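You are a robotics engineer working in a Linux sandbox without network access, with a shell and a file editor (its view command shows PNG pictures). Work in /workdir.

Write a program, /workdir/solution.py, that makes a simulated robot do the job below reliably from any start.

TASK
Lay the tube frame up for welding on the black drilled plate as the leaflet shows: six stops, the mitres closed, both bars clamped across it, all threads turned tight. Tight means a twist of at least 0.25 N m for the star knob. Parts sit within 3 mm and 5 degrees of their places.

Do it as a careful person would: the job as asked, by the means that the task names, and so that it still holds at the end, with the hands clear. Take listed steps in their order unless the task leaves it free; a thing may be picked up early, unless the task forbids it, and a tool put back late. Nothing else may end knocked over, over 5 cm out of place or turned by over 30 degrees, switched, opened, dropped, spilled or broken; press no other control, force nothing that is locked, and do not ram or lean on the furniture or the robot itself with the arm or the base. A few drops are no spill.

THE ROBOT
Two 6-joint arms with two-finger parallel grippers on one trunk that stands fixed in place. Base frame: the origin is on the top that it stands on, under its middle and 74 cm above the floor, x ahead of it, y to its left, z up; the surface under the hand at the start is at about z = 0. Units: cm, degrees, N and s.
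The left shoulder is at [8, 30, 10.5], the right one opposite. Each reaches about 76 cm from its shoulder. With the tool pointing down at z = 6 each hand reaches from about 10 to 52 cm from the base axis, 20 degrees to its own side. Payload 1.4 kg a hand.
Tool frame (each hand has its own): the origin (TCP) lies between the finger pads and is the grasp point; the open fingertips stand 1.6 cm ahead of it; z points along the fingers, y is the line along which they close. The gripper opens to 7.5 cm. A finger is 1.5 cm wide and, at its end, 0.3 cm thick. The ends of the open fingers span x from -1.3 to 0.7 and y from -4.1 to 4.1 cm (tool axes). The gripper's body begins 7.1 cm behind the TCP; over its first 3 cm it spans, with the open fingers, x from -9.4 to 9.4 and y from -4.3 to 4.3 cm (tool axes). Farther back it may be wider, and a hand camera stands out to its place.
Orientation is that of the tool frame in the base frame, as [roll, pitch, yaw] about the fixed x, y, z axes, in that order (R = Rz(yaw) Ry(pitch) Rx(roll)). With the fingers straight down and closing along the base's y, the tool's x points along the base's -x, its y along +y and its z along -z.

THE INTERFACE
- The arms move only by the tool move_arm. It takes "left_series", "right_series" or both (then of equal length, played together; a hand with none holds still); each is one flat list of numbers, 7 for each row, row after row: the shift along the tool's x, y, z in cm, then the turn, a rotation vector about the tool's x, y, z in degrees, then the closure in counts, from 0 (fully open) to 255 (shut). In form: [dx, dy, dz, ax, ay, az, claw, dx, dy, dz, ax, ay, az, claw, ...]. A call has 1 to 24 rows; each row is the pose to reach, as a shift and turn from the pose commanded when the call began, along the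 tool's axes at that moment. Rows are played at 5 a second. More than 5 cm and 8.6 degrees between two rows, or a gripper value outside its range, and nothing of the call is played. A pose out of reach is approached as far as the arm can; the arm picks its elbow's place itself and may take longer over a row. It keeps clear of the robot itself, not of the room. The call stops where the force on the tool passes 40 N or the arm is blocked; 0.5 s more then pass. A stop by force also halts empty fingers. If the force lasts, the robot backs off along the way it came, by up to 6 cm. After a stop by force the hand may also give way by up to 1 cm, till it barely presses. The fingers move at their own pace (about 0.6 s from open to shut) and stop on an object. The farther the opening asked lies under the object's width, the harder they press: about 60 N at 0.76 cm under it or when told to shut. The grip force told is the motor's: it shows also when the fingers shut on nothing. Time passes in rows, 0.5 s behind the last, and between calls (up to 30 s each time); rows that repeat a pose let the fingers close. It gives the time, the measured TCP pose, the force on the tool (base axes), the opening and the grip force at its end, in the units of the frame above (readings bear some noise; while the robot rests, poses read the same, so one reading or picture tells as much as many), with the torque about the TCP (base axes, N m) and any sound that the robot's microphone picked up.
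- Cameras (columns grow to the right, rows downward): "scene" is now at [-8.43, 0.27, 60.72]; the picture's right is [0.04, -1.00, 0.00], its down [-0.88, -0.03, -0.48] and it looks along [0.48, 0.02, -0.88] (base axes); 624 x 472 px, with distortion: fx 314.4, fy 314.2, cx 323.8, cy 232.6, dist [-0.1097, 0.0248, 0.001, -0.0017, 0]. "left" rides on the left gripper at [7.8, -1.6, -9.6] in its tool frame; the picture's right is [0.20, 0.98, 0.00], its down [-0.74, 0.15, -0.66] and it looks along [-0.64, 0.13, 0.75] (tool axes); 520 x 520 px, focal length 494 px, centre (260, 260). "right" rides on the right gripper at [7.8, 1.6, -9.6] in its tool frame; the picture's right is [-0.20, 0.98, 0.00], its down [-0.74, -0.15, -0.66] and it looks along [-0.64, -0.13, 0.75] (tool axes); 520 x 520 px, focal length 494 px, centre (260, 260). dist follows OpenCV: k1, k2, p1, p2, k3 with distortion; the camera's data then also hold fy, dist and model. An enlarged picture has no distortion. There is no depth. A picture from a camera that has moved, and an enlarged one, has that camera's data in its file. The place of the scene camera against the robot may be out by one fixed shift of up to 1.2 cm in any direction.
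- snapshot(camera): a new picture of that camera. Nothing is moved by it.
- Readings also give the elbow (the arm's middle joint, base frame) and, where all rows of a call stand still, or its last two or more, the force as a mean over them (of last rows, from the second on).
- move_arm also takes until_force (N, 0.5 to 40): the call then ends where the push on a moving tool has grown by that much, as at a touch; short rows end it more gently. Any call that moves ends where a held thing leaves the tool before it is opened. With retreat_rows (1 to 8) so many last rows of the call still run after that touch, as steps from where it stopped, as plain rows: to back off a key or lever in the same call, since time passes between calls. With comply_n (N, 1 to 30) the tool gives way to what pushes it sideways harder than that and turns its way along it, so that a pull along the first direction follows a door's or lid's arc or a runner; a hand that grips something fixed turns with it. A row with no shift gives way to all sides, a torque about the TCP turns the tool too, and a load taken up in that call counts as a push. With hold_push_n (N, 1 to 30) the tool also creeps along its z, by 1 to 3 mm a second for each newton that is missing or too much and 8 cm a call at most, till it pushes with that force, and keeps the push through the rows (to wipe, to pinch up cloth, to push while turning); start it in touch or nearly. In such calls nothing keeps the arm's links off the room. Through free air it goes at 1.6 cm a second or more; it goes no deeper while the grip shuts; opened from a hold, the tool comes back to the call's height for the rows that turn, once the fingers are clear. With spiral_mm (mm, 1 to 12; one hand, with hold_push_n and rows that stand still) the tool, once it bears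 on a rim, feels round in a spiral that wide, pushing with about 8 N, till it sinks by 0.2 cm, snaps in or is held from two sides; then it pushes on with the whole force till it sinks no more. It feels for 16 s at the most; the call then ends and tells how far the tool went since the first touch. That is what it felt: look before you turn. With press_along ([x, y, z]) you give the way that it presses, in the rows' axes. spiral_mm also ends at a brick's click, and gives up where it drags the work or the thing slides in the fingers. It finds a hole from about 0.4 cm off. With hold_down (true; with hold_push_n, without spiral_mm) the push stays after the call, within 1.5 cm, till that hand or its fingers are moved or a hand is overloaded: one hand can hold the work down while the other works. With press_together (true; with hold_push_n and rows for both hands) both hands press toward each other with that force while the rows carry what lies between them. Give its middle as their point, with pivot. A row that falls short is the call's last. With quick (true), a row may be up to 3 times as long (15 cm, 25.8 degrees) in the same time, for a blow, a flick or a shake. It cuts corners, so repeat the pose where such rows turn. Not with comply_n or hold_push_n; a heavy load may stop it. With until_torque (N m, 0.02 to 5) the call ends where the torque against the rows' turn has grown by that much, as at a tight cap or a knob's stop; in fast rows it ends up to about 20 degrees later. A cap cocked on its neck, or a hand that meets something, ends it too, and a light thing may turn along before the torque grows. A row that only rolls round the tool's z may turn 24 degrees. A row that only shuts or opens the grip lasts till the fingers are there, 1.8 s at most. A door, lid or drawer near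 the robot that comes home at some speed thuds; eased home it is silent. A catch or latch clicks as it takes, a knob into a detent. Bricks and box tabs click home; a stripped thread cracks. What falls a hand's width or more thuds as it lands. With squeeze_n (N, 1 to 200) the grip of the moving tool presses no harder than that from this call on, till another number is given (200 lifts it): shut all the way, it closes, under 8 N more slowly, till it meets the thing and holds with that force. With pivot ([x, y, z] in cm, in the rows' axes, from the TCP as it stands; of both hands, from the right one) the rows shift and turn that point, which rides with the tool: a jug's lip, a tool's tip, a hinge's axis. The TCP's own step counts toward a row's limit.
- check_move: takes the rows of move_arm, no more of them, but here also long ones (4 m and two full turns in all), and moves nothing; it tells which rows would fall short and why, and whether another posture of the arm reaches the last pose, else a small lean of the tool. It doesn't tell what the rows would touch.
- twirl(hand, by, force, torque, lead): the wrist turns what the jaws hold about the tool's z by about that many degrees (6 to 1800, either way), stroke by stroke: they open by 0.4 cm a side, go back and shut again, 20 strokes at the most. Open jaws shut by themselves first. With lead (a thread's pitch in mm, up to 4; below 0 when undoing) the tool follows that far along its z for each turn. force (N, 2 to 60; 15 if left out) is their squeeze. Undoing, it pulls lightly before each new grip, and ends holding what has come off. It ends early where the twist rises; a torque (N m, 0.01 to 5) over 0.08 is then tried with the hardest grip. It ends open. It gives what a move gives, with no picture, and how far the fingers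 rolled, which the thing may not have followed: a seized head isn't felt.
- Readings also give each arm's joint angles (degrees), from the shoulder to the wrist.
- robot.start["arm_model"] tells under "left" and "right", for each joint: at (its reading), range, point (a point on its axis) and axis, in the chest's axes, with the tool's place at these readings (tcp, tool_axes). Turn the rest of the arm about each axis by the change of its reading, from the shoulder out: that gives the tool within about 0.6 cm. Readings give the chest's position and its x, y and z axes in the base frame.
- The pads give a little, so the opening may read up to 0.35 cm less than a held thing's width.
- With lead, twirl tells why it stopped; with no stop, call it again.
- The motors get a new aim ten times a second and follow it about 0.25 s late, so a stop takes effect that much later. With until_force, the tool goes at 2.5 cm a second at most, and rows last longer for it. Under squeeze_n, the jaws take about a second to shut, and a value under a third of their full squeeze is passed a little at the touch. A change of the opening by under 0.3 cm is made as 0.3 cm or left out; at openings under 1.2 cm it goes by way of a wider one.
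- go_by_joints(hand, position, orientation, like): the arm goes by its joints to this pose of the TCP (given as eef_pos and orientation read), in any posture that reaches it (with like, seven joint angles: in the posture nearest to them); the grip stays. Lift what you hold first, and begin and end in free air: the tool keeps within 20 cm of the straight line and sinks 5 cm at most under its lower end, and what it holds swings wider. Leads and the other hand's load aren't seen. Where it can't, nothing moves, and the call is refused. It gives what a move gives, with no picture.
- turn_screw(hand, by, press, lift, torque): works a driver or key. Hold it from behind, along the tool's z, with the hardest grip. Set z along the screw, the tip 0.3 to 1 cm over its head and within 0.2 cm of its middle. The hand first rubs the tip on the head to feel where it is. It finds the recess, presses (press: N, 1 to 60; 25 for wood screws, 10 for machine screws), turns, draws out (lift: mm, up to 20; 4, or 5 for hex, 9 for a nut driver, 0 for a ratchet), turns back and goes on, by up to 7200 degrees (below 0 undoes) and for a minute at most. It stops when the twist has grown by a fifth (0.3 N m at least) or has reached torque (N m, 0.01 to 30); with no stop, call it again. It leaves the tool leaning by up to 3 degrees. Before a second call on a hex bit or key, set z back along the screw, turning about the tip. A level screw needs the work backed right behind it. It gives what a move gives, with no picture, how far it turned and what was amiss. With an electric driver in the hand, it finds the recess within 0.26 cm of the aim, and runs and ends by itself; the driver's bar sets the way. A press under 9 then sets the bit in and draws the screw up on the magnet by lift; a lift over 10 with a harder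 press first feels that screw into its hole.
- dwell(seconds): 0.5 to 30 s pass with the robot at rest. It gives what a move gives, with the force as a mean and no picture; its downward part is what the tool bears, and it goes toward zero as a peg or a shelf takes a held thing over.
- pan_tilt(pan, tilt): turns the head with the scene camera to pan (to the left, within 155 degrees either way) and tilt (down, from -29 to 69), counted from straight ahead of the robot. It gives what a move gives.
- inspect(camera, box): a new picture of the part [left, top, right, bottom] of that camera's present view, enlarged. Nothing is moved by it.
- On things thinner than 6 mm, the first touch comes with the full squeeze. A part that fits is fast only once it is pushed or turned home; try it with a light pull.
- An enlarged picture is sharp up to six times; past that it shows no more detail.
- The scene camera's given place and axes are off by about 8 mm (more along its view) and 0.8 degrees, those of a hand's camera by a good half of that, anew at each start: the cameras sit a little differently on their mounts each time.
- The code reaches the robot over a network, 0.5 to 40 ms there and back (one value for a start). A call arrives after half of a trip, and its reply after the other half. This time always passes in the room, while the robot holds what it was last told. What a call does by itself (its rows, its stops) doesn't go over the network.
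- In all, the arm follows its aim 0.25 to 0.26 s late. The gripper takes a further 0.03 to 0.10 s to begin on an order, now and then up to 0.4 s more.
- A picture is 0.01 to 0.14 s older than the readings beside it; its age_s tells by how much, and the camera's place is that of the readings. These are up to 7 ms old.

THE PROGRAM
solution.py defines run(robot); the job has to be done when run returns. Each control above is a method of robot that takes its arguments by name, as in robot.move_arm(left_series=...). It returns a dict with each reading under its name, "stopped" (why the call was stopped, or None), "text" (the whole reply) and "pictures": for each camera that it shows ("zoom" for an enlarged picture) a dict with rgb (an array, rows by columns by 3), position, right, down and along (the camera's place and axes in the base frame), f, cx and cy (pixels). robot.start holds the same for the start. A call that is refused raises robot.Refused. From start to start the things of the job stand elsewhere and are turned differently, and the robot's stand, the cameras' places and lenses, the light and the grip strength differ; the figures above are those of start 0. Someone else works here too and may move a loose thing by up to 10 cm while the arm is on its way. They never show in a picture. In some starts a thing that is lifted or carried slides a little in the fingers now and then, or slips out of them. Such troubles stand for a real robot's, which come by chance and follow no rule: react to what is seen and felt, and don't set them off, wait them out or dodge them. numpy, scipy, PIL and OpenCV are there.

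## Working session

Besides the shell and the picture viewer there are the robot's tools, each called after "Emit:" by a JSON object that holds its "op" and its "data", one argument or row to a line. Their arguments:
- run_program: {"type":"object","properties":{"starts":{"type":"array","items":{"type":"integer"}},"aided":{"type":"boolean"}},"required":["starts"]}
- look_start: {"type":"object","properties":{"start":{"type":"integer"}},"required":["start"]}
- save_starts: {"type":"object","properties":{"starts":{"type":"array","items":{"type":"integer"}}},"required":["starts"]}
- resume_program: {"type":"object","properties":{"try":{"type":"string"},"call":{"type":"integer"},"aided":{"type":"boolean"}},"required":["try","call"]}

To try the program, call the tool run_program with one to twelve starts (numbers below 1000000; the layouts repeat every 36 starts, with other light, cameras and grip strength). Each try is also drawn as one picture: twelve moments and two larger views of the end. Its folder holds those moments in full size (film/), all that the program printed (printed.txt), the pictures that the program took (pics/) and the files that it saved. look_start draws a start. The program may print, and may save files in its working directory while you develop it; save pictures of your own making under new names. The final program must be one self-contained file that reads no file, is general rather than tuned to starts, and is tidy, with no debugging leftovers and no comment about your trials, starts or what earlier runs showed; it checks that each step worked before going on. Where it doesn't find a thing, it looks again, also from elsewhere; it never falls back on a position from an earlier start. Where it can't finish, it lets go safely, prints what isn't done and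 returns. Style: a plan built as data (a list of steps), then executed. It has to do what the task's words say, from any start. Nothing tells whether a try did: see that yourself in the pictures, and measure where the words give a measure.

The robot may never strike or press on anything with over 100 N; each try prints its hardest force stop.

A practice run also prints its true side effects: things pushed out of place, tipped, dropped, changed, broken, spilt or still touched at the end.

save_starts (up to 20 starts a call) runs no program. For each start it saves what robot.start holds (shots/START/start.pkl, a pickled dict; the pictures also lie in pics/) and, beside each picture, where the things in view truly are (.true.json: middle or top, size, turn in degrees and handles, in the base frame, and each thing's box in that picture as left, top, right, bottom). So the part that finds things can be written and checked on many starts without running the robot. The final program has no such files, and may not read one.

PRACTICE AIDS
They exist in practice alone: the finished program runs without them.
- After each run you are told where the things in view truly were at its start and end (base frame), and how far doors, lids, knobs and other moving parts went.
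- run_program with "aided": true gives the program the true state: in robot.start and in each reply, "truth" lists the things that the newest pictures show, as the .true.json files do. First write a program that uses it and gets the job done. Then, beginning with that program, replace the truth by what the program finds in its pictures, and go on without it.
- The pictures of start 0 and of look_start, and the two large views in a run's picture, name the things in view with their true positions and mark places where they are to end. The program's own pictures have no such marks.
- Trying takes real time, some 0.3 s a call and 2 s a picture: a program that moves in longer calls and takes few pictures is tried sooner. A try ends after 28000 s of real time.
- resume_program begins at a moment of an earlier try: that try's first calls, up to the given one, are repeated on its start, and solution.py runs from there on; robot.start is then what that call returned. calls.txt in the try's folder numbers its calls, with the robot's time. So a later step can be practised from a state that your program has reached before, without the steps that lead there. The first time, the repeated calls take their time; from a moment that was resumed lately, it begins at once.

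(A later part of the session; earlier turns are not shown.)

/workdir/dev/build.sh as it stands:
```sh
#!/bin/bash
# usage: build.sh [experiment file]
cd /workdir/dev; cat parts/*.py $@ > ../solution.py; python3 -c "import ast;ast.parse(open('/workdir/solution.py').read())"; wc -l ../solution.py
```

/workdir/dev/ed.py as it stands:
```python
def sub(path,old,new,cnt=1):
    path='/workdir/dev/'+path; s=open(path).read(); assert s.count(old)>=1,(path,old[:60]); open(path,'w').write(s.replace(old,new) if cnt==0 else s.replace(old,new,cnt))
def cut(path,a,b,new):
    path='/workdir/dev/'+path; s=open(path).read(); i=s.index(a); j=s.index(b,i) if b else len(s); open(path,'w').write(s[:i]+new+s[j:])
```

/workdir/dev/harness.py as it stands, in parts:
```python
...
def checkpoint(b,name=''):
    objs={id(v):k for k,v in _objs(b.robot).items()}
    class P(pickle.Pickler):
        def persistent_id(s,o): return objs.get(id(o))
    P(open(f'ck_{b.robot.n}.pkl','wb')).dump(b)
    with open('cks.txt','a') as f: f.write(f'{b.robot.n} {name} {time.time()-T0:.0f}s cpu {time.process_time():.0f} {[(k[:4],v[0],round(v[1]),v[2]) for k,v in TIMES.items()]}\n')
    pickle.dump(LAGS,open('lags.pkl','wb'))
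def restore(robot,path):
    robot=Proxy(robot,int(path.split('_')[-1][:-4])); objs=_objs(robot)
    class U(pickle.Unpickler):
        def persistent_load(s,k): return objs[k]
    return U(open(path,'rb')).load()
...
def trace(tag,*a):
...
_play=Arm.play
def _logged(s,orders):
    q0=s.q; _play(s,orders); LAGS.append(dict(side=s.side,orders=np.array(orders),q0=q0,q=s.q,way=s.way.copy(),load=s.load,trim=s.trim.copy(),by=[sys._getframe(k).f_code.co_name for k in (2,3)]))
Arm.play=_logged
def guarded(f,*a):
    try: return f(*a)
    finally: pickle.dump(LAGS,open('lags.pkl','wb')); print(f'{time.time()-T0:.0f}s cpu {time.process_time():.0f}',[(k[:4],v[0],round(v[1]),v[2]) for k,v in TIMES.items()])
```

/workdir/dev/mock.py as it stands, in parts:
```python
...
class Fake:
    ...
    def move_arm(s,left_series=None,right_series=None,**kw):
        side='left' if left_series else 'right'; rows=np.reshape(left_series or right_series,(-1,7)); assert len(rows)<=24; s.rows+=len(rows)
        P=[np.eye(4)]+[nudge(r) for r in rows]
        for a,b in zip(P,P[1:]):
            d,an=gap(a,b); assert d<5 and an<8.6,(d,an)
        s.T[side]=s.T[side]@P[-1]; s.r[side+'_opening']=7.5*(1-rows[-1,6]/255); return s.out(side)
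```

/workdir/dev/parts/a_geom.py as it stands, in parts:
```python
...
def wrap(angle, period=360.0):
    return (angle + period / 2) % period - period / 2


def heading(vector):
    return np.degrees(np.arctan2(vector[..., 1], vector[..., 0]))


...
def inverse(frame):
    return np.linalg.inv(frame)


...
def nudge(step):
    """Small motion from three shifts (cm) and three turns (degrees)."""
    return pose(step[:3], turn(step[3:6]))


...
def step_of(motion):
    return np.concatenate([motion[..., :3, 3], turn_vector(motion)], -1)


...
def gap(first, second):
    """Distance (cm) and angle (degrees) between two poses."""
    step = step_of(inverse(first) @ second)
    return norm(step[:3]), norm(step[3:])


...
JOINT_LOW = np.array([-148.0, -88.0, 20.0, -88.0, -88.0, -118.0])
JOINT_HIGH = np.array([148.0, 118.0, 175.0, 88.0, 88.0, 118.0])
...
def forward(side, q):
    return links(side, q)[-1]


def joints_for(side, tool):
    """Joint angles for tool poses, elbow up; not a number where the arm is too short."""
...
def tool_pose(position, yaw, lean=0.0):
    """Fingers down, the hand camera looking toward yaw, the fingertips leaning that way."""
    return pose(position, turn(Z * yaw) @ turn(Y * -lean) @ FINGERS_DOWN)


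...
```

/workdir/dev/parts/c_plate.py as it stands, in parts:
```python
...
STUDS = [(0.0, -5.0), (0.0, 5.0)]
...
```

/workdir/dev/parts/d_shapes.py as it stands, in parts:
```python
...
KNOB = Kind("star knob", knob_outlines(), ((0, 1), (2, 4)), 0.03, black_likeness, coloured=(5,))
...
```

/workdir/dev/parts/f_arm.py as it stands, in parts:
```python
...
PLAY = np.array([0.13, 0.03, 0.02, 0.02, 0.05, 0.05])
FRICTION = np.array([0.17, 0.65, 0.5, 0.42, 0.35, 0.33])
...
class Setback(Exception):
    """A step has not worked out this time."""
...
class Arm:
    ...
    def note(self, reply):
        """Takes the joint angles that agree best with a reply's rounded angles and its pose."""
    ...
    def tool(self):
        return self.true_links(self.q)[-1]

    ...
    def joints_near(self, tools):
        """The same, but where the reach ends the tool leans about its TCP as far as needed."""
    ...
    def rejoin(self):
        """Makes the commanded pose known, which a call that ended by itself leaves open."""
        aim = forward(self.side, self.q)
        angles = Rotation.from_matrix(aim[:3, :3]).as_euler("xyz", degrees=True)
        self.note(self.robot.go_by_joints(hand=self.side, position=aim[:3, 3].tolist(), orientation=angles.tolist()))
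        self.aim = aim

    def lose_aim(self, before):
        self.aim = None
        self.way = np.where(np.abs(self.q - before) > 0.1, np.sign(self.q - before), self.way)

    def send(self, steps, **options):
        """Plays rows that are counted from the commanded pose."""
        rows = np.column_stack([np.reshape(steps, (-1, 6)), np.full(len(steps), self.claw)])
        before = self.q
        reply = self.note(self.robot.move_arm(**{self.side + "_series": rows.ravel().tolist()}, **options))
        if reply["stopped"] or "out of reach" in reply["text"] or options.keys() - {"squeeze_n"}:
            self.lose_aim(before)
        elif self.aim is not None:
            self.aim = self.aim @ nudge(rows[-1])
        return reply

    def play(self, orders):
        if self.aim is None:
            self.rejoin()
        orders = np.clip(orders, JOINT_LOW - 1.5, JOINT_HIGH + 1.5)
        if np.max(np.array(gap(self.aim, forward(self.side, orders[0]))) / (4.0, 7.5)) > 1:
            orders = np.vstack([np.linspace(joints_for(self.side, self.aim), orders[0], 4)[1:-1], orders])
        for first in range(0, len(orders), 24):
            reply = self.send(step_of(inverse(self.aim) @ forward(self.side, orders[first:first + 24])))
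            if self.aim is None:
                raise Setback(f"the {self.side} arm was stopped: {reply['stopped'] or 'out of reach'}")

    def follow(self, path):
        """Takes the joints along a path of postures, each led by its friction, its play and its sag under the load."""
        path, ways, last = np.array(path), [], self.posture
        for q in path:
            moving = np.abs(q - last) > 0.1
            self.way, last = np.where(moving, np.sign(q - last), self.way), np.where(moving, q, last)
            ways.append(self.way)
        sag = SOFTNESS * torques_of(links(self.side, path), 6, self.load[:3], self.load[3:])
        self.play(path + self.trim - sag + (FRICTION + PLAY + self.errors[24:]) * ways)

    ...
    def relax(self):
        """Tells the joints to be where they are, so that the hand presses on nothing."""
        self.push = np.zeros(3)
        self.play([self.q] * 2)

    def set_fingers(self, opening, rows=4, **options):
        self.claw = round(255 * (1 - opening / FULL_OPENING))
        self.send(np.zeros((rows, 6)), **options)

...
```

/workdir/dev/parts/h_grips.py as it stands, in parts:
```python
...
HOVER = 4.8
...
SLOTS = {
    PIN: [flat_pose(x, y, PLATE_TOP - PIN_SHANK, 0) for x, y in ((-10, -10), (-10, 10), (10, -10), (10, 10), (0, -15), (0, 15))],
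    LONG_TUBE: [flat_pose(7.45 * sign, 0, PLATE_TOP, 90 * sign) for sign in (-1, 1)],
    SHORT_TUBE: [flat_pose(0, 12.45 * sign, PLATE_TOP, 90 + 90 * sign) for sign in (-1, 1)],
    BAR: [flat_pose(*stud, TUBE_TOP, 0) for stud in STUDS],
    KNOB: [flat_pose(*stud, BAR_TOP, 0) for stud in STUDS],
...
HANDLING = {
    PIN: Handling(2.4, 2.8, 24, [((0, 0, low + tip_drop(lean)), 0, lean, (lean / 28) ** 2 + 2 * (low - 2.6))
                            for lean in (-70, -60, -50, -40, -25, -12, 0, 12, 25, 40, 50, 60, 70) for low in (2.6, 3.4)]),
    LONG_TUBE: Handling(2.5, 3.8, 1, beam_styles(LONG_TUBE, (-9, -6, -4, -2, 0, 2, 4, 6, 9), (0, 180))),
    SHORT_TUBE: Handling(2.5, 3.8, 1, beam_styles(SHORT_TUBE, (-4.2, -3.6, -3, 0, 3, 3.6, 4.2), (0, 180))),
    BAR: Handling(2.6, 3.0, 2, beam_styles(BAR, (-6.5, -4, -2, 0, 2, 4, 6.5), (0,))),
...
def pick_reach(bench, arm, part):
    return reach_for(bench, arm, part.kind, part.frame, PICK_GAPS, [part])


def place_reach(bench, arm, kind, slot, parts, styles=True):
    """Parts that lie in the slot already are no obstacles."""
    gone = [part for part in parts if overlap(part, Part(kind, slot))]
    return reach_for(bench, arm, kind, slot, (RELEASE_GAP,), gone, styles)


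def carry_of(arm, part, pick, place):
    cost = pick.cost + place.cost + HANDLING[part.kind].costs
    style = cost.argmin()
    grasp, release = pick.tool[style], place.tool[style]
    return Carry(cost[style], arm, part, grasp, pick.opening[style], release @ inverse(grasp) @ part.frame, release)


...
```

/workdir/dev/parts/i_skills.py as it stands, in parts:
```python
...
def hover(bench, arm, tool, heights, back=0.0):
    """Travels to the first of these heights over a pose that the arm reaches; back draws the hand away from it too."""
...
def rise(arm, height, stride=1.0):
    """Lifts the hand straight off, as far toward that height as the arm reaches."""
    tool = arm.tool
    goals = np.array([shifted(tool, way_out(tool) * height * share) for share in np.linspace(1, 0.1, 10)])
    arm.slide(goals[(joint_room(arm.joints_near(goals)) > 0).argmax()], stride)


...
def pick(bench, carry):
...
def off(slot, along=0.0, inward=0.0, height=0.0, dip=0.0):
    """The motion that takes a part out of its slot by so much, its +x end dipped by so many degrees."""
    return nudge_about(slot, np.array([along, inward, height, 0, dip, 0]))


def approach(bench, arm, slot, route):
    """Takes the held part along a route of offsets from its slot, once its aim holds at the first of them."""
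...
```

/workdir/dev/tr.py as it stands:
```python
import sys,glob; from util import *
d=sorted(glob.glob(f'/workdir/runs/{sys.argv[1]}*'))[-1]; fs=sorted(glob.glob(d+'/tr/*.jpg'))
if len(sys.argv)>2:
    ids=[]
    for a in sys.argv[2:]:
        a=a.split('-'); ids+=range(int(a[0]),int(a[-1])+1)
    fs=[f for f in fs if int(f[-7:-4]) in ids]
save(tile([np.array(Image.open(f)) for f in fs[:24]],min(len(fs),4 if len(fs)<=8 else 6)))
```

```bash
cd /workdir/dev; cat ../runs/023_start0/trace.txt | cut -c1-150; python3 tr.py 023
```

```text
refind star k m0.84 s0.84 c1.00 v1.00 #1 [ 0.09 -0.1  -0.12]
refind star k m0.91 s0.91 c1.00 v1.00 #2 [0.01 0.01 0.09]
miss [-0.18  0.06 -0.21  0.06 -0.13  0.07]
grip 3.85 59.70
holes 4 [-0.01 -0.    0.04 -0.09  0.04 -0.  ]
load star k m0.88 s0.94 c1.00 v0.74 #3 [-0.04 -0.04 -0.    0.23  1.14 -0.5 ]
holes 5 [ 0.07 -0.03 -0.06 -0.02 -0.11  0.06]
load star k m0.87 s0.92 c0.98 v0.76 #4 [ 0.    0.   -0.    0.31 -0.25  0.29]
aim [-0.   -0.11  0.03] [-0.06 -0.01 -0.01 -0.07 -0.02  0.12]
enter [-0.02  0.01  0.22] [0.7, 3.2, 2.0]
TEXT twirl ['fingers rolled: 120.0', 'strokes: 2']
TEXT twirl ['fingers rolled: 101.0', 'strokes: 4']
TEXT twirl ['fingers rolled: 3.0', 'strokes: 3']
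TEXT twirl ['fingers rolled: 3.0', 'strokes: 3']
```

```bash
cd /workdir/runs/023_start0; cat printed.txt | cut -c1-420 | head -5; tail -14 calls.txt | cut -c1-250; ls pics | tail; ls; cd /workdir/dev; python3 tr.py 023
```

```text
[np.float64(inf), np.float64(9.428731739786564)]
height 0.7219329558023606 [-0.2  -0.05  2.08]
on [('oran', [29.5, 1.0, 7.7], 91.0, 0), ('star', [29.5, 1.0, 10.8], -61.0, 0)] tcp [ 0.16 -5.01 11.18] [ 60.  24.  77.  77.  -1. 110.]
['t: 824.1', 'right_eef_pos: [29.56, 1.98, 11.58]', 'right_orientation: [-179.3, 1.8, -128.6]', 'right_force: [-1.5, -1.4, -1.3]', 'right_mean force: [-0.98, -2.06, -1.68]', 'right_moment: [-0.03, 0.0, 0.05]', 'right_opening: 5.99', 'right_grasp_force: 0.0', 'right_joint angles: [53.7, 38.9, 0.0, 54.1, 85.2, 90.7, 2.2]', 'right_elbow: [17.0, -15.01, 31.02]', 'fingers rolled: 120.0', 'strokes: 2'] ['stopped', 'text', 
120 [('oran', [29.5, 1.0, 7.7], 91.0, 0), ('star', [29.5, 1.0, 10.8], -179.0, 0)] tcp [-0.42 -4.77 11.15] [54. 39. 54. 85. -1. -2.]
461 811.7 s move_arm
462 811.7 s snapshot
463 814.0 s move_arm
464 814.0 s snapshot
465 816.7 s move_arm
466 816.7 s snapshot
467 824.1 s twirl
468 824.2 s snapshot
469 895.9 s twirl
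470 895.9 s snapshot
471 965.0 s twirl
472 965.0 s snapshot
473 1039.1 s twirl
474 1039.1 s snapshot
518_scene.json
518_scene.png
520_scene.json
520_scene.png
523_scene.json
523_scene.png
526_scene.json
526_scene.png
529_scene.json
529_scene.png
calls.txt
ck_461.pkl
ck_466.pkl
cks.txt
film
film.png
lags.pkl
pics
printed.txt
solution.py
tr
trace.txt
```

View /workdir/runs/023_start0/film.png

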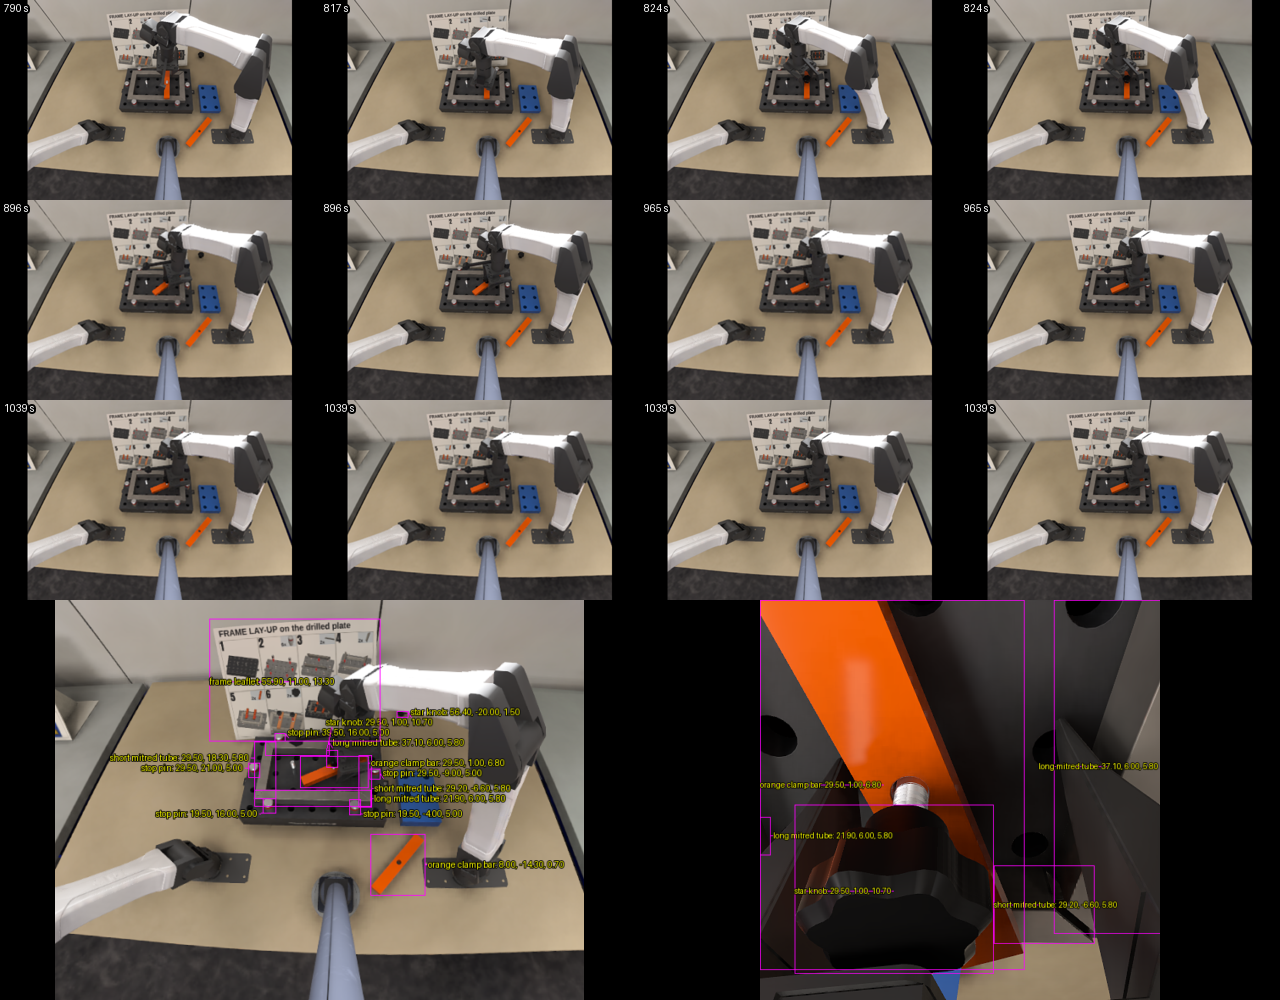

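```bash
cd /workdir/dev; python3 - <<'E'
from ed import *
f='parts/f_arm.py'
cut(f,'    def lose_aim','    def follow','''    def send(self, steps, **options):
        """Plays rows that are counted from the commanded pose; gives why they were cut short, if they were."""
        rows = np.column_stack([np.reshape(steps, (-1, 6)), np.full(len(steps), self.claw)])
        before = self.q
        reply = self.note(self.robot.move_arm(**{self.side + "_series": rows.ravel().tolist()}, **options))
        stopped = reply["stopped"] or "out of reach" in reply["text"] and "out of reach"
        if stopped:
            self.aim = None
            self.way = np.where(np.abs(self.q - before) > 0.1, np.sign(self.q - before), self.way)
        elif self.aim is not None:
            self.aim = self.aim @ nudge(rows[-1])
        return stopped

    def play(self, orders, **options):
        """Commands these joint angles in turn; says whether it came to their end, which only until_torque may prevent."""
        if self.aim is None:
            self.rejoin()
        orders = np.clip(orders, JOINT_LOW - 1.5, JOINT_HIGH + 1.5)
        jump = np.max(np.array(gap(self.aim, forward(self.side, orders[0]))) / (4.0, 7.5))
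        if jump > 1:
            orders = np.vstack([np.linspace(joints_for(self.side, self.aim), orders[0], int(jump) + 3)[1:-1], orders])
        for first in range(0, len(orders), 24):
            stopped = self.send(step_of(inverse(self.aim) @ forward(self.side, orders[first:first + 24])), **options)
            if stopped and "until_torque" not in options:
                raise Setback(f"the {self.side} arm was stopped: {stopped}")
            if stopped:
                return False
        return True

''')
sub(f,'def follow(self, path):','def follow(self, path, **options):')
sub(f,'self.play(path + self.trim - sag + (FRICTION + PLAY + self.errors[24:]) * ways)','return self.play(path + self.trim - sag + (FRICTION + PLAY + self.errors[24:]) * ways, **options)')
sub('harness.py','def _logged(s,orders):\n    q0=s.q; _play(s,orders);','def _logged(s,orders,**k):\n    q0=s.q; r=_play(s,orders,**k);')
sub('harness.py','for k in (2,3)]))','for k in (2,3)])); return r')
E
cat > exp11.py <<'E'
def show(b,tag):
    r=b.robot.snapshot(camera='scene'); tr=[t for t in (r.get('truth') or []) if ('knob' in t['name'] or 'bar' in t['name']) and t['centre'][2]>5]
    a=b.arms['right']; trace(str(tag),[(t['centre'][2],t['yaw']) for t in tr],'tcp',a.tool[:3,3],a.q[5],a.opening,a.reply['right_moment'][2],a.reply['t'],a.reply['stopped'])
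def main(robot):
    b=restore(robot,'/workdir/runs/021_start0/ck_451.pkl')
    parts=[p for p in b.loose if p.kind is KNOB]; a=b.arms['right']; slot=SLOTS[KNOB][0]
    up=np.array([abs(g[2,0])<0.01 for g in HANDLING[KNOB].grips])
    pl=place_reach(b,a,KNOB,slot,[],up)
    cs=[carry_of(a,p,pick_reach(b,a,p),pl) for p in parts]
    c=min(cs,key=lambda c:c.cost)
    pick(b,c); hover(b,a,c.release,(6,HOVER))
    goal=approach(b,a,slot,[off(slot,height=1.5),off(slot,height=0.5)]); show(b,'on')
    a.held=None; a.trim=np.zeros(6)
    yaw=heading(-a.tool[:3,0])
    def arc(y0,y1,step): return a.joints_near(np.array([tool_pose((*STUDS[0],11.5),y) for y in np.linspace(y0,y1,int(abs(y1-y0)/step)+2)[1:]]))
    for k in range(16):
        done=a.follow(arc(yaw,yaw-190,8.3),until_torque=0.3); show(b,f'fwd {k} {done}')
        a.set_fingers(6.5,2)
        if not done: break
        a.follow(arc(yaw-190,yaw,20),quick=True); trace('back',a.tool[:3,3],a.q[5]); a.set_fingers(0,3)
    checkpoint(b,'tight')
    y=heading(-a.tool[:3,0]); a.follow(arc(y,yaw,20),quick=True); a.set_fingers(0,4); show(b,'regrip'); y=yaw
    for k in range(14):
        a.follow(arc(y,y-2.5,5)); y-=2.5; show(b,f'step lag {wrap(heading(-a.tool[:3,0])-y):.1f}')
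    a.relax(); a.set_fingers(6.5); rise(a,4); show(b,'end')
def run(robot): guarded(main,robot)
E
./build.sh harness.py exp11.py
```

```text
1962 ../solution.py
```

Emit:
{"op": "resume_program", "data": {
  "try": "021_start0",
  "call": 451,
  "aided": true
}}

```text
start 0: the program crashed; ended at 817 s after 16 calls; force stops 0; side effects: fx knob0 is still touched; picture: runs/024_start0/film.png
truly, at the start (base frame, cm): stop pin middle [38.0, -14.8, 2.7], turned -18.0 degrees; stop pin middle [37.7, -27.5, 2.7], turned 29.0 degrees; stop pin middle [10.0, 5.7, 2.7], turned 88.0 degrees; stop pin middle [50.9, -36.3, 2.7], turned 85.0 degrees; stop pin middle [44.1, -15.7, 2.7], turned 89.0 degrees; stop pin middle [24.1, -26.5, 2.7], turned 148.0 degrees; long mitred tube middle [28.3, 29.7, 1.3], turned 6.0 degrees; long mitred tube middle [35.4, 36.6, 1.3], turned 4.0 degrees; short mitred tube middle [26.8, 42.9, 1.3], turned -4.0 degrees; short mitred tube middle [36.9, 48.9, 1.3], turned -175.0 degrees; orange clamp bar middle [8.0, -14.3, 0.7], turned -132.0 degrees; orange clamp bar middle [20.6, -36.7, 0.7], turned -94.0 degrees; star knob middle [56.4, -20.0, 1.5], turned 64.0 degrees; frame leaflet middle [55.9, 11.0, 13.3], turned -84.0 degrees
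truly, at the end (base frame, cm): stop pin middle [39.5, -4.0, 5.0], turned 163.0 degrees; stop pin middle [19.5, -4.0, 5.0], turned 105.0 degrees; stop pin middle [29.5, 21.0, 5.0], turned 28.0 degrees; stop pin middle [39.5, 16.0, 5.0], turned 175.0 degrees; stop pin middle [29.5, -9.0, 5.0], turned -136.0 degrees; stop pin middle [19.5, 16.0, 5.0], turned -94.0 degrees; long mitred tube middle [37.1, 6.0, 5.8], turned 90.0 degrees; long mitred tube middle [21.9, 6.0, 5.8], turned -90.0 degrees; short mitred tube middle [29.3, -6.4, 5.8], turned 0.0 degrees; short mitred tube middle [29.5, 18.3, 5.8], turned 180.0 degrees; orange clamp bar middle [8.0, -14.3, 0.7], turned -132.0 degrees; orange clamp bar middle [29.5, 1.0, 7.7], turned 91.0 degrees; star knob middle [29.5, 1.0, 10.8], turned -60.0 degrees; frame leaflet middle [55.9, 11.0, 13.3], turned -84.0 degrees
39s cpu 2 [('move', 10, 31, 102), ('snap', 5, 6, 0)]
Traceback (most recent call last):
  File "solution.py", line 1962, in run
    def run(robot): guarded(main,robot)
                    ~~~~~~~^^^^^^^^^^^^
  File "solution.py", line 1935, in guarded
    try: return f(*a)
                ~^^^^
  File "solution.py", line 1953, in main
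    done=a.follow(arc(yaw,yaw-190,8.3),until_torque=0.3); show(b,f'fwd {k} {done}')
  File "solution.py", line 1077, in follow
    return self.play(path + self.trim - sag + (FRICTION + PLAY + self.errors[24:]) * ways, **options)
           ~~~~~~~~~^^^^^^^^^^^^^^^^^^^^^^^^^^^^^^^^^^^^^^^^^^^^^^^^^^^^^^^^^^^^^^^^^^^^^^^^^^^^^^^^^
  File "solution.py", line 1931, in _logged
    q0=s.q; r=_play(s,orders,**k); LAGS.append(dict(side=s.side,orders=np.array(orders),q0=q0,q=s.q,way=s.way.copy(),load=s.load,trim=s.trim.copy(),by=[sys._getframe(k).f_code.co_name for k in (2,3)])); return r
              ~~~~~^^^^^^^^^^^^^^
  File "solution.py", line 1062, in play
    stopped = self.send(step_of(inverse(self.aim) @ forward(self.side, orders[first:first + 24])), **options)
  File "solution.py", line 1044, in send
    reply = self.note(self.robot.move_arm(**{self.side + "_series": rows.ravel().tolist()}, **options))
                      ~~~~~~~~~~~~~~~~~~~^^^^^^^^^^^^^^^^^^^^^^^^^^^^^^^^^^^^^^^^^^^^^^^^^^^^^^^^^^^^^
  File "solution.py", line 1891, in call
    t=time.time(); r=f(**kw); s.n+=1; e=TIMES.setdefault(name,[0,0.,0]); e[0]+=1; e[1]+=time.time()-t; e[2]+=len(kw.get('left_series') or kw.get('right_series') or [])//7
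                     ~^^^^^^
Refused: row 6 steps farther than a row can; nothing moved
```

```bash
cd /workdir/dev; tail -n +10 ../runs/024_start0/trace.txt | cut -c1-190
```

```text
enter [-0.05  0.03  0.22] [1.2, 4.8, 2.6]
on [(7.7, 91.0), (10.8, -60.0)] tcp [ 0.19 -5.03 11.17] 110.97 3.83 -0.06 817.00 None
```

```bash
cd /workdir/dev; ls; wc -l parts/*.py; cat build.sh; cat ed.py; cat parts/a_geom.py
```

```text
build.sh
cal1.py
cal2.py
cal3.py
cal4.py
cal5.py
cal6.py
ed.py
exp1.py
exp10.py
exp11.py
exp2.py
exp3.py
exp4.py
exp5.py
exp6.py
exp7.py
exp8.py
exp9.py
exph.py
harness.py
kin0.py
lib.py
mock.py
mont.py
parts
plan2.py
plantest.py
survlib.py
tr.py
util.py
  276 parts/a_geom.py
  129 parts/b_view.py
  131 parts/c_plate.py
  212 parts/d_shapes.py
  140 parts/e_find.py
  297 parts/f_arm.py
  144 parts/g_room.py
  224 parts/h_grips.py
  328 parts/i_skills.py
 1881 total
#!/bin/bash
# usage: build.sh [experiment file]
cd /workdir/dev; cat parts/*.py $@ > ../solution.py; python3 -c "import ast;ast.parse(open('/workdir/solution.py').read())"; wc -l ../solution.py
def sub(path,old,new,cnt=1):
    path='/workdir/dev/'+path; s=open(path).read(); assert s.count(old)>=1,(path,old[:60]); open(path,'w').write(s.replace(old,new) if cnt==0 else s.replace(old,new,cnt))
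def cut(path,a,b,new):
    path='/workdir/dev/'+path; s=open(path).read(); i=s.index(a); j=s.index(b,i) if b else len(s); open(path,'w').write(s[:i]+new+s[j:])
import math
from dataclasses import dataclass
from functools import lru_cache

import cv2
import numpy as np
from scipy.optimize import linear_sum_assignment
from scipy.sparse.csgraph import dijkstra
from scipy.spatial import ConvexHull
from scipy.spatial.transform import Rotation

# ---------------------------------------------------------------- geometry

X, Y, Z = np.eye(3)


def norm(vector):
    return float(np.linalg.norm(vector))


def unit(vector):
    return vector / (np.linalg.norm(vector, axis=-1, keepdims=True) + 1e-12)


def wrap(angle, period=360.0):
    return (angle + period / 2) % period - period / 2


def heading(vector):
    return np.degrees(np.arctan2(vector[..., 1], vector[..., 0]))


def angle_between(first, second):
    return np.degrees(np.arccos(np.clip((unit(first) * unit(second)).sum(-1), -1, 1)))


def turn(vector):
    """Rotation matrix of a rotation vector in degrees."""
    return cv2.Rodrigues(np.radians(np.asarray(vector, float)))[0]


def turn_vector(matrix):
    vectors = Rotation.from_matrix(matrix[..., :3, :3].reshape(-1, 3, 3)).as_rotvec()
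    return np.degrees(vectors).reshape(matrix.shape[:-2] + (3,))


def turn_onto(first, second):
    """Shortest rotation that takes one direction onto another."""
    axis = np.cross(first, second)
    return turn(unit(axis if norm(axis) > 1e-9 else np.cross(first, (0.6, 0.8, 0))) * angle_between(first, second))


def pose(position=(0, 0, 0), rotation=None):
    result = np.eye(4)
    result[:3, 3] = position
    if rotation is not None:
        result[:3, :3] = rotation
    return result


def hinge(axis, angles, position=(0, 0, 0)):
    """Poses that are turned about x, y or z (axis 0, 1 or 2) by each of the angles."""
    angles = np.radians(angles)
    result = np.tile(pose(position), angles.shape + (1, 1))
    a, b = (axis + 1) % 3, (axis + 2) % 3
    result[..., a, a] = result[..., b, b] = np.cos(angles)
    result[..., b, a] = np.sin(angles)
    result[..., a, b] = -np.sin(angles)
    return result


def flat_pose(x, y, z, yaw):
    return hinge(2, yaw, (x, y, z))


def inverse(frame):
    return np.linalg.inv(frame)


def apply(frame, points):
    return np.asarray(points, float) @ frame[:3, :3].T + frame[:3, 3]


def nudge(step):
    """Small motion from three shifts (cm) and three turns (degrees)."""
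    return pose(step[:3], turn(step[3:6]))


def nudge_about(pivot, step):
    return pivot @ nudge(step) @ inverse(pivot)


def step_of(motion):
    return np.concatenate([motion[..., :3, 3], turn_vector(motion)], -1)


def shifted(frame, shift):
    return pose(shift) @ frame


def between(first, second, share):
    return first @ nudge(step_of(inverse(first) @ second) * share)


def gap(first, second):
    """Distance (cm) and angle (degrees) between two poses."""
    step = step_of(inverse(first) @ second)
    return norm(step[:3]), norm(step[3:])


def ring(radius, z, count):
    angles = np.arange(count) * 2 * np.pi / count
    return np.stack([radius * np.cos(angles), radius * np.sin(angles), np.full(count, float(z))], 1)


def solve(residual, start, spread, scale, rounds=6):
    """Robust Gauss-Newton fit of parameters that are believed within spread of zero; also gives their certainty."""
    value, spread = np.array(start, float), np.asarray(spread, float)
    for _ in range(rounds):
        error = residual(value)
        slope = np.stack([(residual(value + 1e-3 * axis) - error) / 1e-3 for axis in np.eye(len(value))], 1)
        weight = 1 / (scale ** 2 + error ** 2) / (1 + (error / (3 * scale)) ** 2)
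        certainty = slope.T @ (slope * weight[:, None]) + np.diag(spread ** -2.0)
        step = np.linalg.solve(certainty, slope.T @ (weight * error) + value / spread ** 2)
        value -= step
        if np.abs(step).max() < 1e-3:
            break
    return value, certainty


# ---------------------------------------------------------------- solids
# A solid is convex and is kept as its outward planes; a slab is given by its eight corners.


def slab(xs, ys, zs, top_xs=None, top_ys=None):
    """Corners of a box, whose face at the second z may have other spans."""
    spans = ((xs, ys), (top_xs or xs, top_ys or ys))
    return np.array([[[(x, y, z) for x in span[0]] for y in span[1]] for z, span in zip(zs, spans)], float)


def skin_of(corners, spacing):
    """Points all over a slab's faces."""
    counts = [math.ceil(np.linalg.norm(np.diff(corners, axis=k), axis=3).max() / spacing) + 1 for k in range(3)]
    shares = [np.stack([1 - share, share], 1) for share in (np.linspace(0, 1, count) for count in counts)]
    outer = np.ones(counts, bool)
    outer[1:-1, 1:-1, 1:-1] = False
    return np.einsum("ia,jb,kc,abcd->ijkd", *shares, corners)[outer]


def solid(corners):
    return np.unique(ConvexHull(np.reshape(corners, (-1, 3))).equations.round(5), axis=0)


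def post(radius, low, high):
    return solid([ring(radius * 1.035, z, 12) for z in (low, high)])


def moved(planes, frame):
    return planes @ inverse(frame)


def distance_to(solids, points):
    """Distance of each point from the nearest solid, negative inside; a little short near corners."""
    flat = np.reshape(points, (-1, 3)).T.astype(np.float32)
    nearest = np.full(flat.shape[1], 99.0, np.float32)
    for planes in solids:
        planes = planes.astype(np.float32)
        nearest = np.minimum(nearest, (planes[:, :3] @ flat + planes[:, 3:]).max(0))
    return nearest.reshape(np.shape(points)[:-1])


def screened(solids, points, eye, margin):
    """Which points lie behind a solid, grown by margin, as seen from the eye."""
    hidden = np.zeros(len(points), bool)
    for planes in solids:
        start = points @ planes[:, :3].T + planes[:, 3] - margin
        rate = planes[:, :3] @ eye + planes[:, 3] - margin - start
        cross = -start / np.where(np.abs(rate) < 1e-9, 1e-9, rate)
        hidden |= np.where(rate <= -1e-9, cross, 0).max(1).clip(0) < np.where(rate > -1e-9, cross, 1).min(1).clip(None, 1)
    return hidden


# ---------------------------------------------------------------- kinematics
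# Joints: pan, shoulder, elbow, wrist, swing, roll, counted alike on both arms.

SIDES = {"left": 1, "right": -1}
ARM_FOOT = np.array([6.0, 30.0, 0.0])
SHOULDER = np.array([2.0, 0.0, 10.5])
UPPER_ARM = np.array([0.0, 0.0, 26.4])
FOREARM = np.array([24.5, 0.0, 6.0])
WRIST = np.array([0.0, 0.0, -7.4])
HAND = np.array([-4.4, 0.0, -16.63])
FINGERS_DOWN = np.diag([-1.0, 1.0, -1.0])
JOINT_AXES = (2, 1, 1, 1, 0, 2)
JOINT_ZERO = (0, 0, 90, 90, 0, 0)
JOINT_LOW = np.array([-148.0, -88.0, 20.0, -88.0, -88.0, -118.0])
JOINT_HIGH = np.array([148.0, 118.0, 175.0, 88.0, 88.0, 118.0])
LINK_MASSES = [(1, 1.47, (0, 0, 13)), (2, 0.98, (12, 0, 5)), (3, 0.47, (0, 0, -5)), (4, 0.4, (0, 0, 0)),
               (5, 0.8, (0.5, 0, -5))]
LINK_SLABS = [slab((-4, 5), (-4, 4), (0, 13.5)),
              slab((-3.5, 3.5), (-3.5, 3.5), (-3, 29.5), None, (-5, 5)),
              slab((-3.5, 27), (-3.7, 3.7), (2, 9.5)),
              slab((-3.5, 9.5), (-3.5, 3.5), (-11, 3.5), (-3.5, 4))]
GRAVITY = -9.81 * Z
FINGER_TIP = 1.6
FULL_OPENING = 7.5


def arm_foot(side):
    return ARM_FOOT * (1, SIDES[side], 1)


def links(side, q):
    """Frames of the six joints and of the tool."""
    frames = [np.eye(4)]
    for k, offset in enumerate((arm_foot(side), SHOULDER, UPPER_ARM, FOREARM, WRIST, 0 * Z)):
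        frames.append(frames[-1] @ hinge(JOINT_AXES[k], np.asarray(q)[..., k] - JOINT_ZERO[k], offset))
    return frames[1:] + [frames[-1] @ pose(HAND, FINGERS_DOWN)]


def forward(side, q):
    return links(side, q)[-1]


def joints_for(side, tool):
    """Joint angles for tool poses, elbow up; not a number where the arm is too short."""
    hand = tool @ inverse(pose(HAND, FINGERS_DOWN))
    centre = hand[..., :3, 3] - arm_foot(side)
    pan = heading(centre)
    local = hinge(2, -pan) @ hand
    pitch = np.arctan2(local[..., 0, 2], local[..., 2, 2])
    swing = -np.arcsin(np.clip(local[..., 1, 2], -1, 1))
    roll = np.arctan2(local[..., 1, 0], local[..., 1, 1])
    out = np.hypot(centre[..., 0], centre[..., 1]) - WRIST[2] * np.sin(pitch) - SHOULDER[0]
    up = centre[..., 2] - WRIST[2] * np.cos(pitch) - SHOULDER[2]
    upper, fore = norm(UPPER_ARM), norm(FOREARM)
    cosine = (out * out + up * up - upper * upper - fore * fore) / (2 * upper * fore)
    bend = np.arccos(np.where(np.abs(cosine) > 1, np.nan, cosine))
    shoulder = np.arctan2(out, up) - np.arctan2(fore * np.sin(bend), upper + fore * cosine)
    elbow = bend + math.atan2(FOREARM[2], FOREARM[0])
    return np.degrees(np.stack([np.radians(pan), shoulder, elbow, pitch + np.pi - shoulder - elbow, swing, roll], -1))


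def joint_room(q):
    """Degrees left to the nearest joint limit."""
    return np.nan_to_num(np.minimum(q - JOINT_LOW, JOINT_HIGH - q).min(-1), nan=-90.0)


def torques_of(frames, link, centre, force):
    """Torques (N m) that a force on a point of one link puts on the joints."""
    point = (frames[link][..., :3, :3] @ np.asarray(centre, float)[..., None])[..., 0] + frames[link][..., :3, 3]
    return np.stack([(np.cross(point - frame[..., :3, 3], force) * frame[..., :3, axis]).sum(-1) * (k <= link) / 100
                     for k, (frame, axis) in enumerate(zip(frames, JOINT_AXES))], -1)


def joint_loads(side, q, load):
    """Torques from the arm's weight and from a load: a point in the tool frame and the force on it."""
    frames = links(side, q)
    return (sum(torques_of(frames, link, centre, mass * GRAVITY) for link, mass, centre in LINK_MASSES)
            + torques_of(frames, 6, load[..., :3], load[..., 3:]))


def tool_pose(position, yaw, lean=0.0):
    """Fingers down, the hand camera looking toward yaw, the fingertips leaning that way."""
    return pose(position, turn(Z * yaw) @ turn(Y * -lean) @ FINGERS_DOWN)


def hand_slabs(opening):
    """The two fingers, the rails, the motor and the camera, in the tool frame."""
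    inner = opening / 2
    rails = max(4.3, inner + 2.4)
    return [slab((-0.5, 0.7), (s * inner, s * (inner + 0.35)), (FINGER_TIP, -4.3),
                 (-9.4, 0.7), (s * inner, s * (inner + 2.0))) for s in (-1, 1)] + [
        slab((-9.4, 0.7), (-rails, rails), (-8.5, -4.3)),
        slab((-7.4, -1.4), (-3, 3), (-20, -8.5)),
        slab((-1.4, 9.6), (-3, 3), (-12.6, -9.2))]
```

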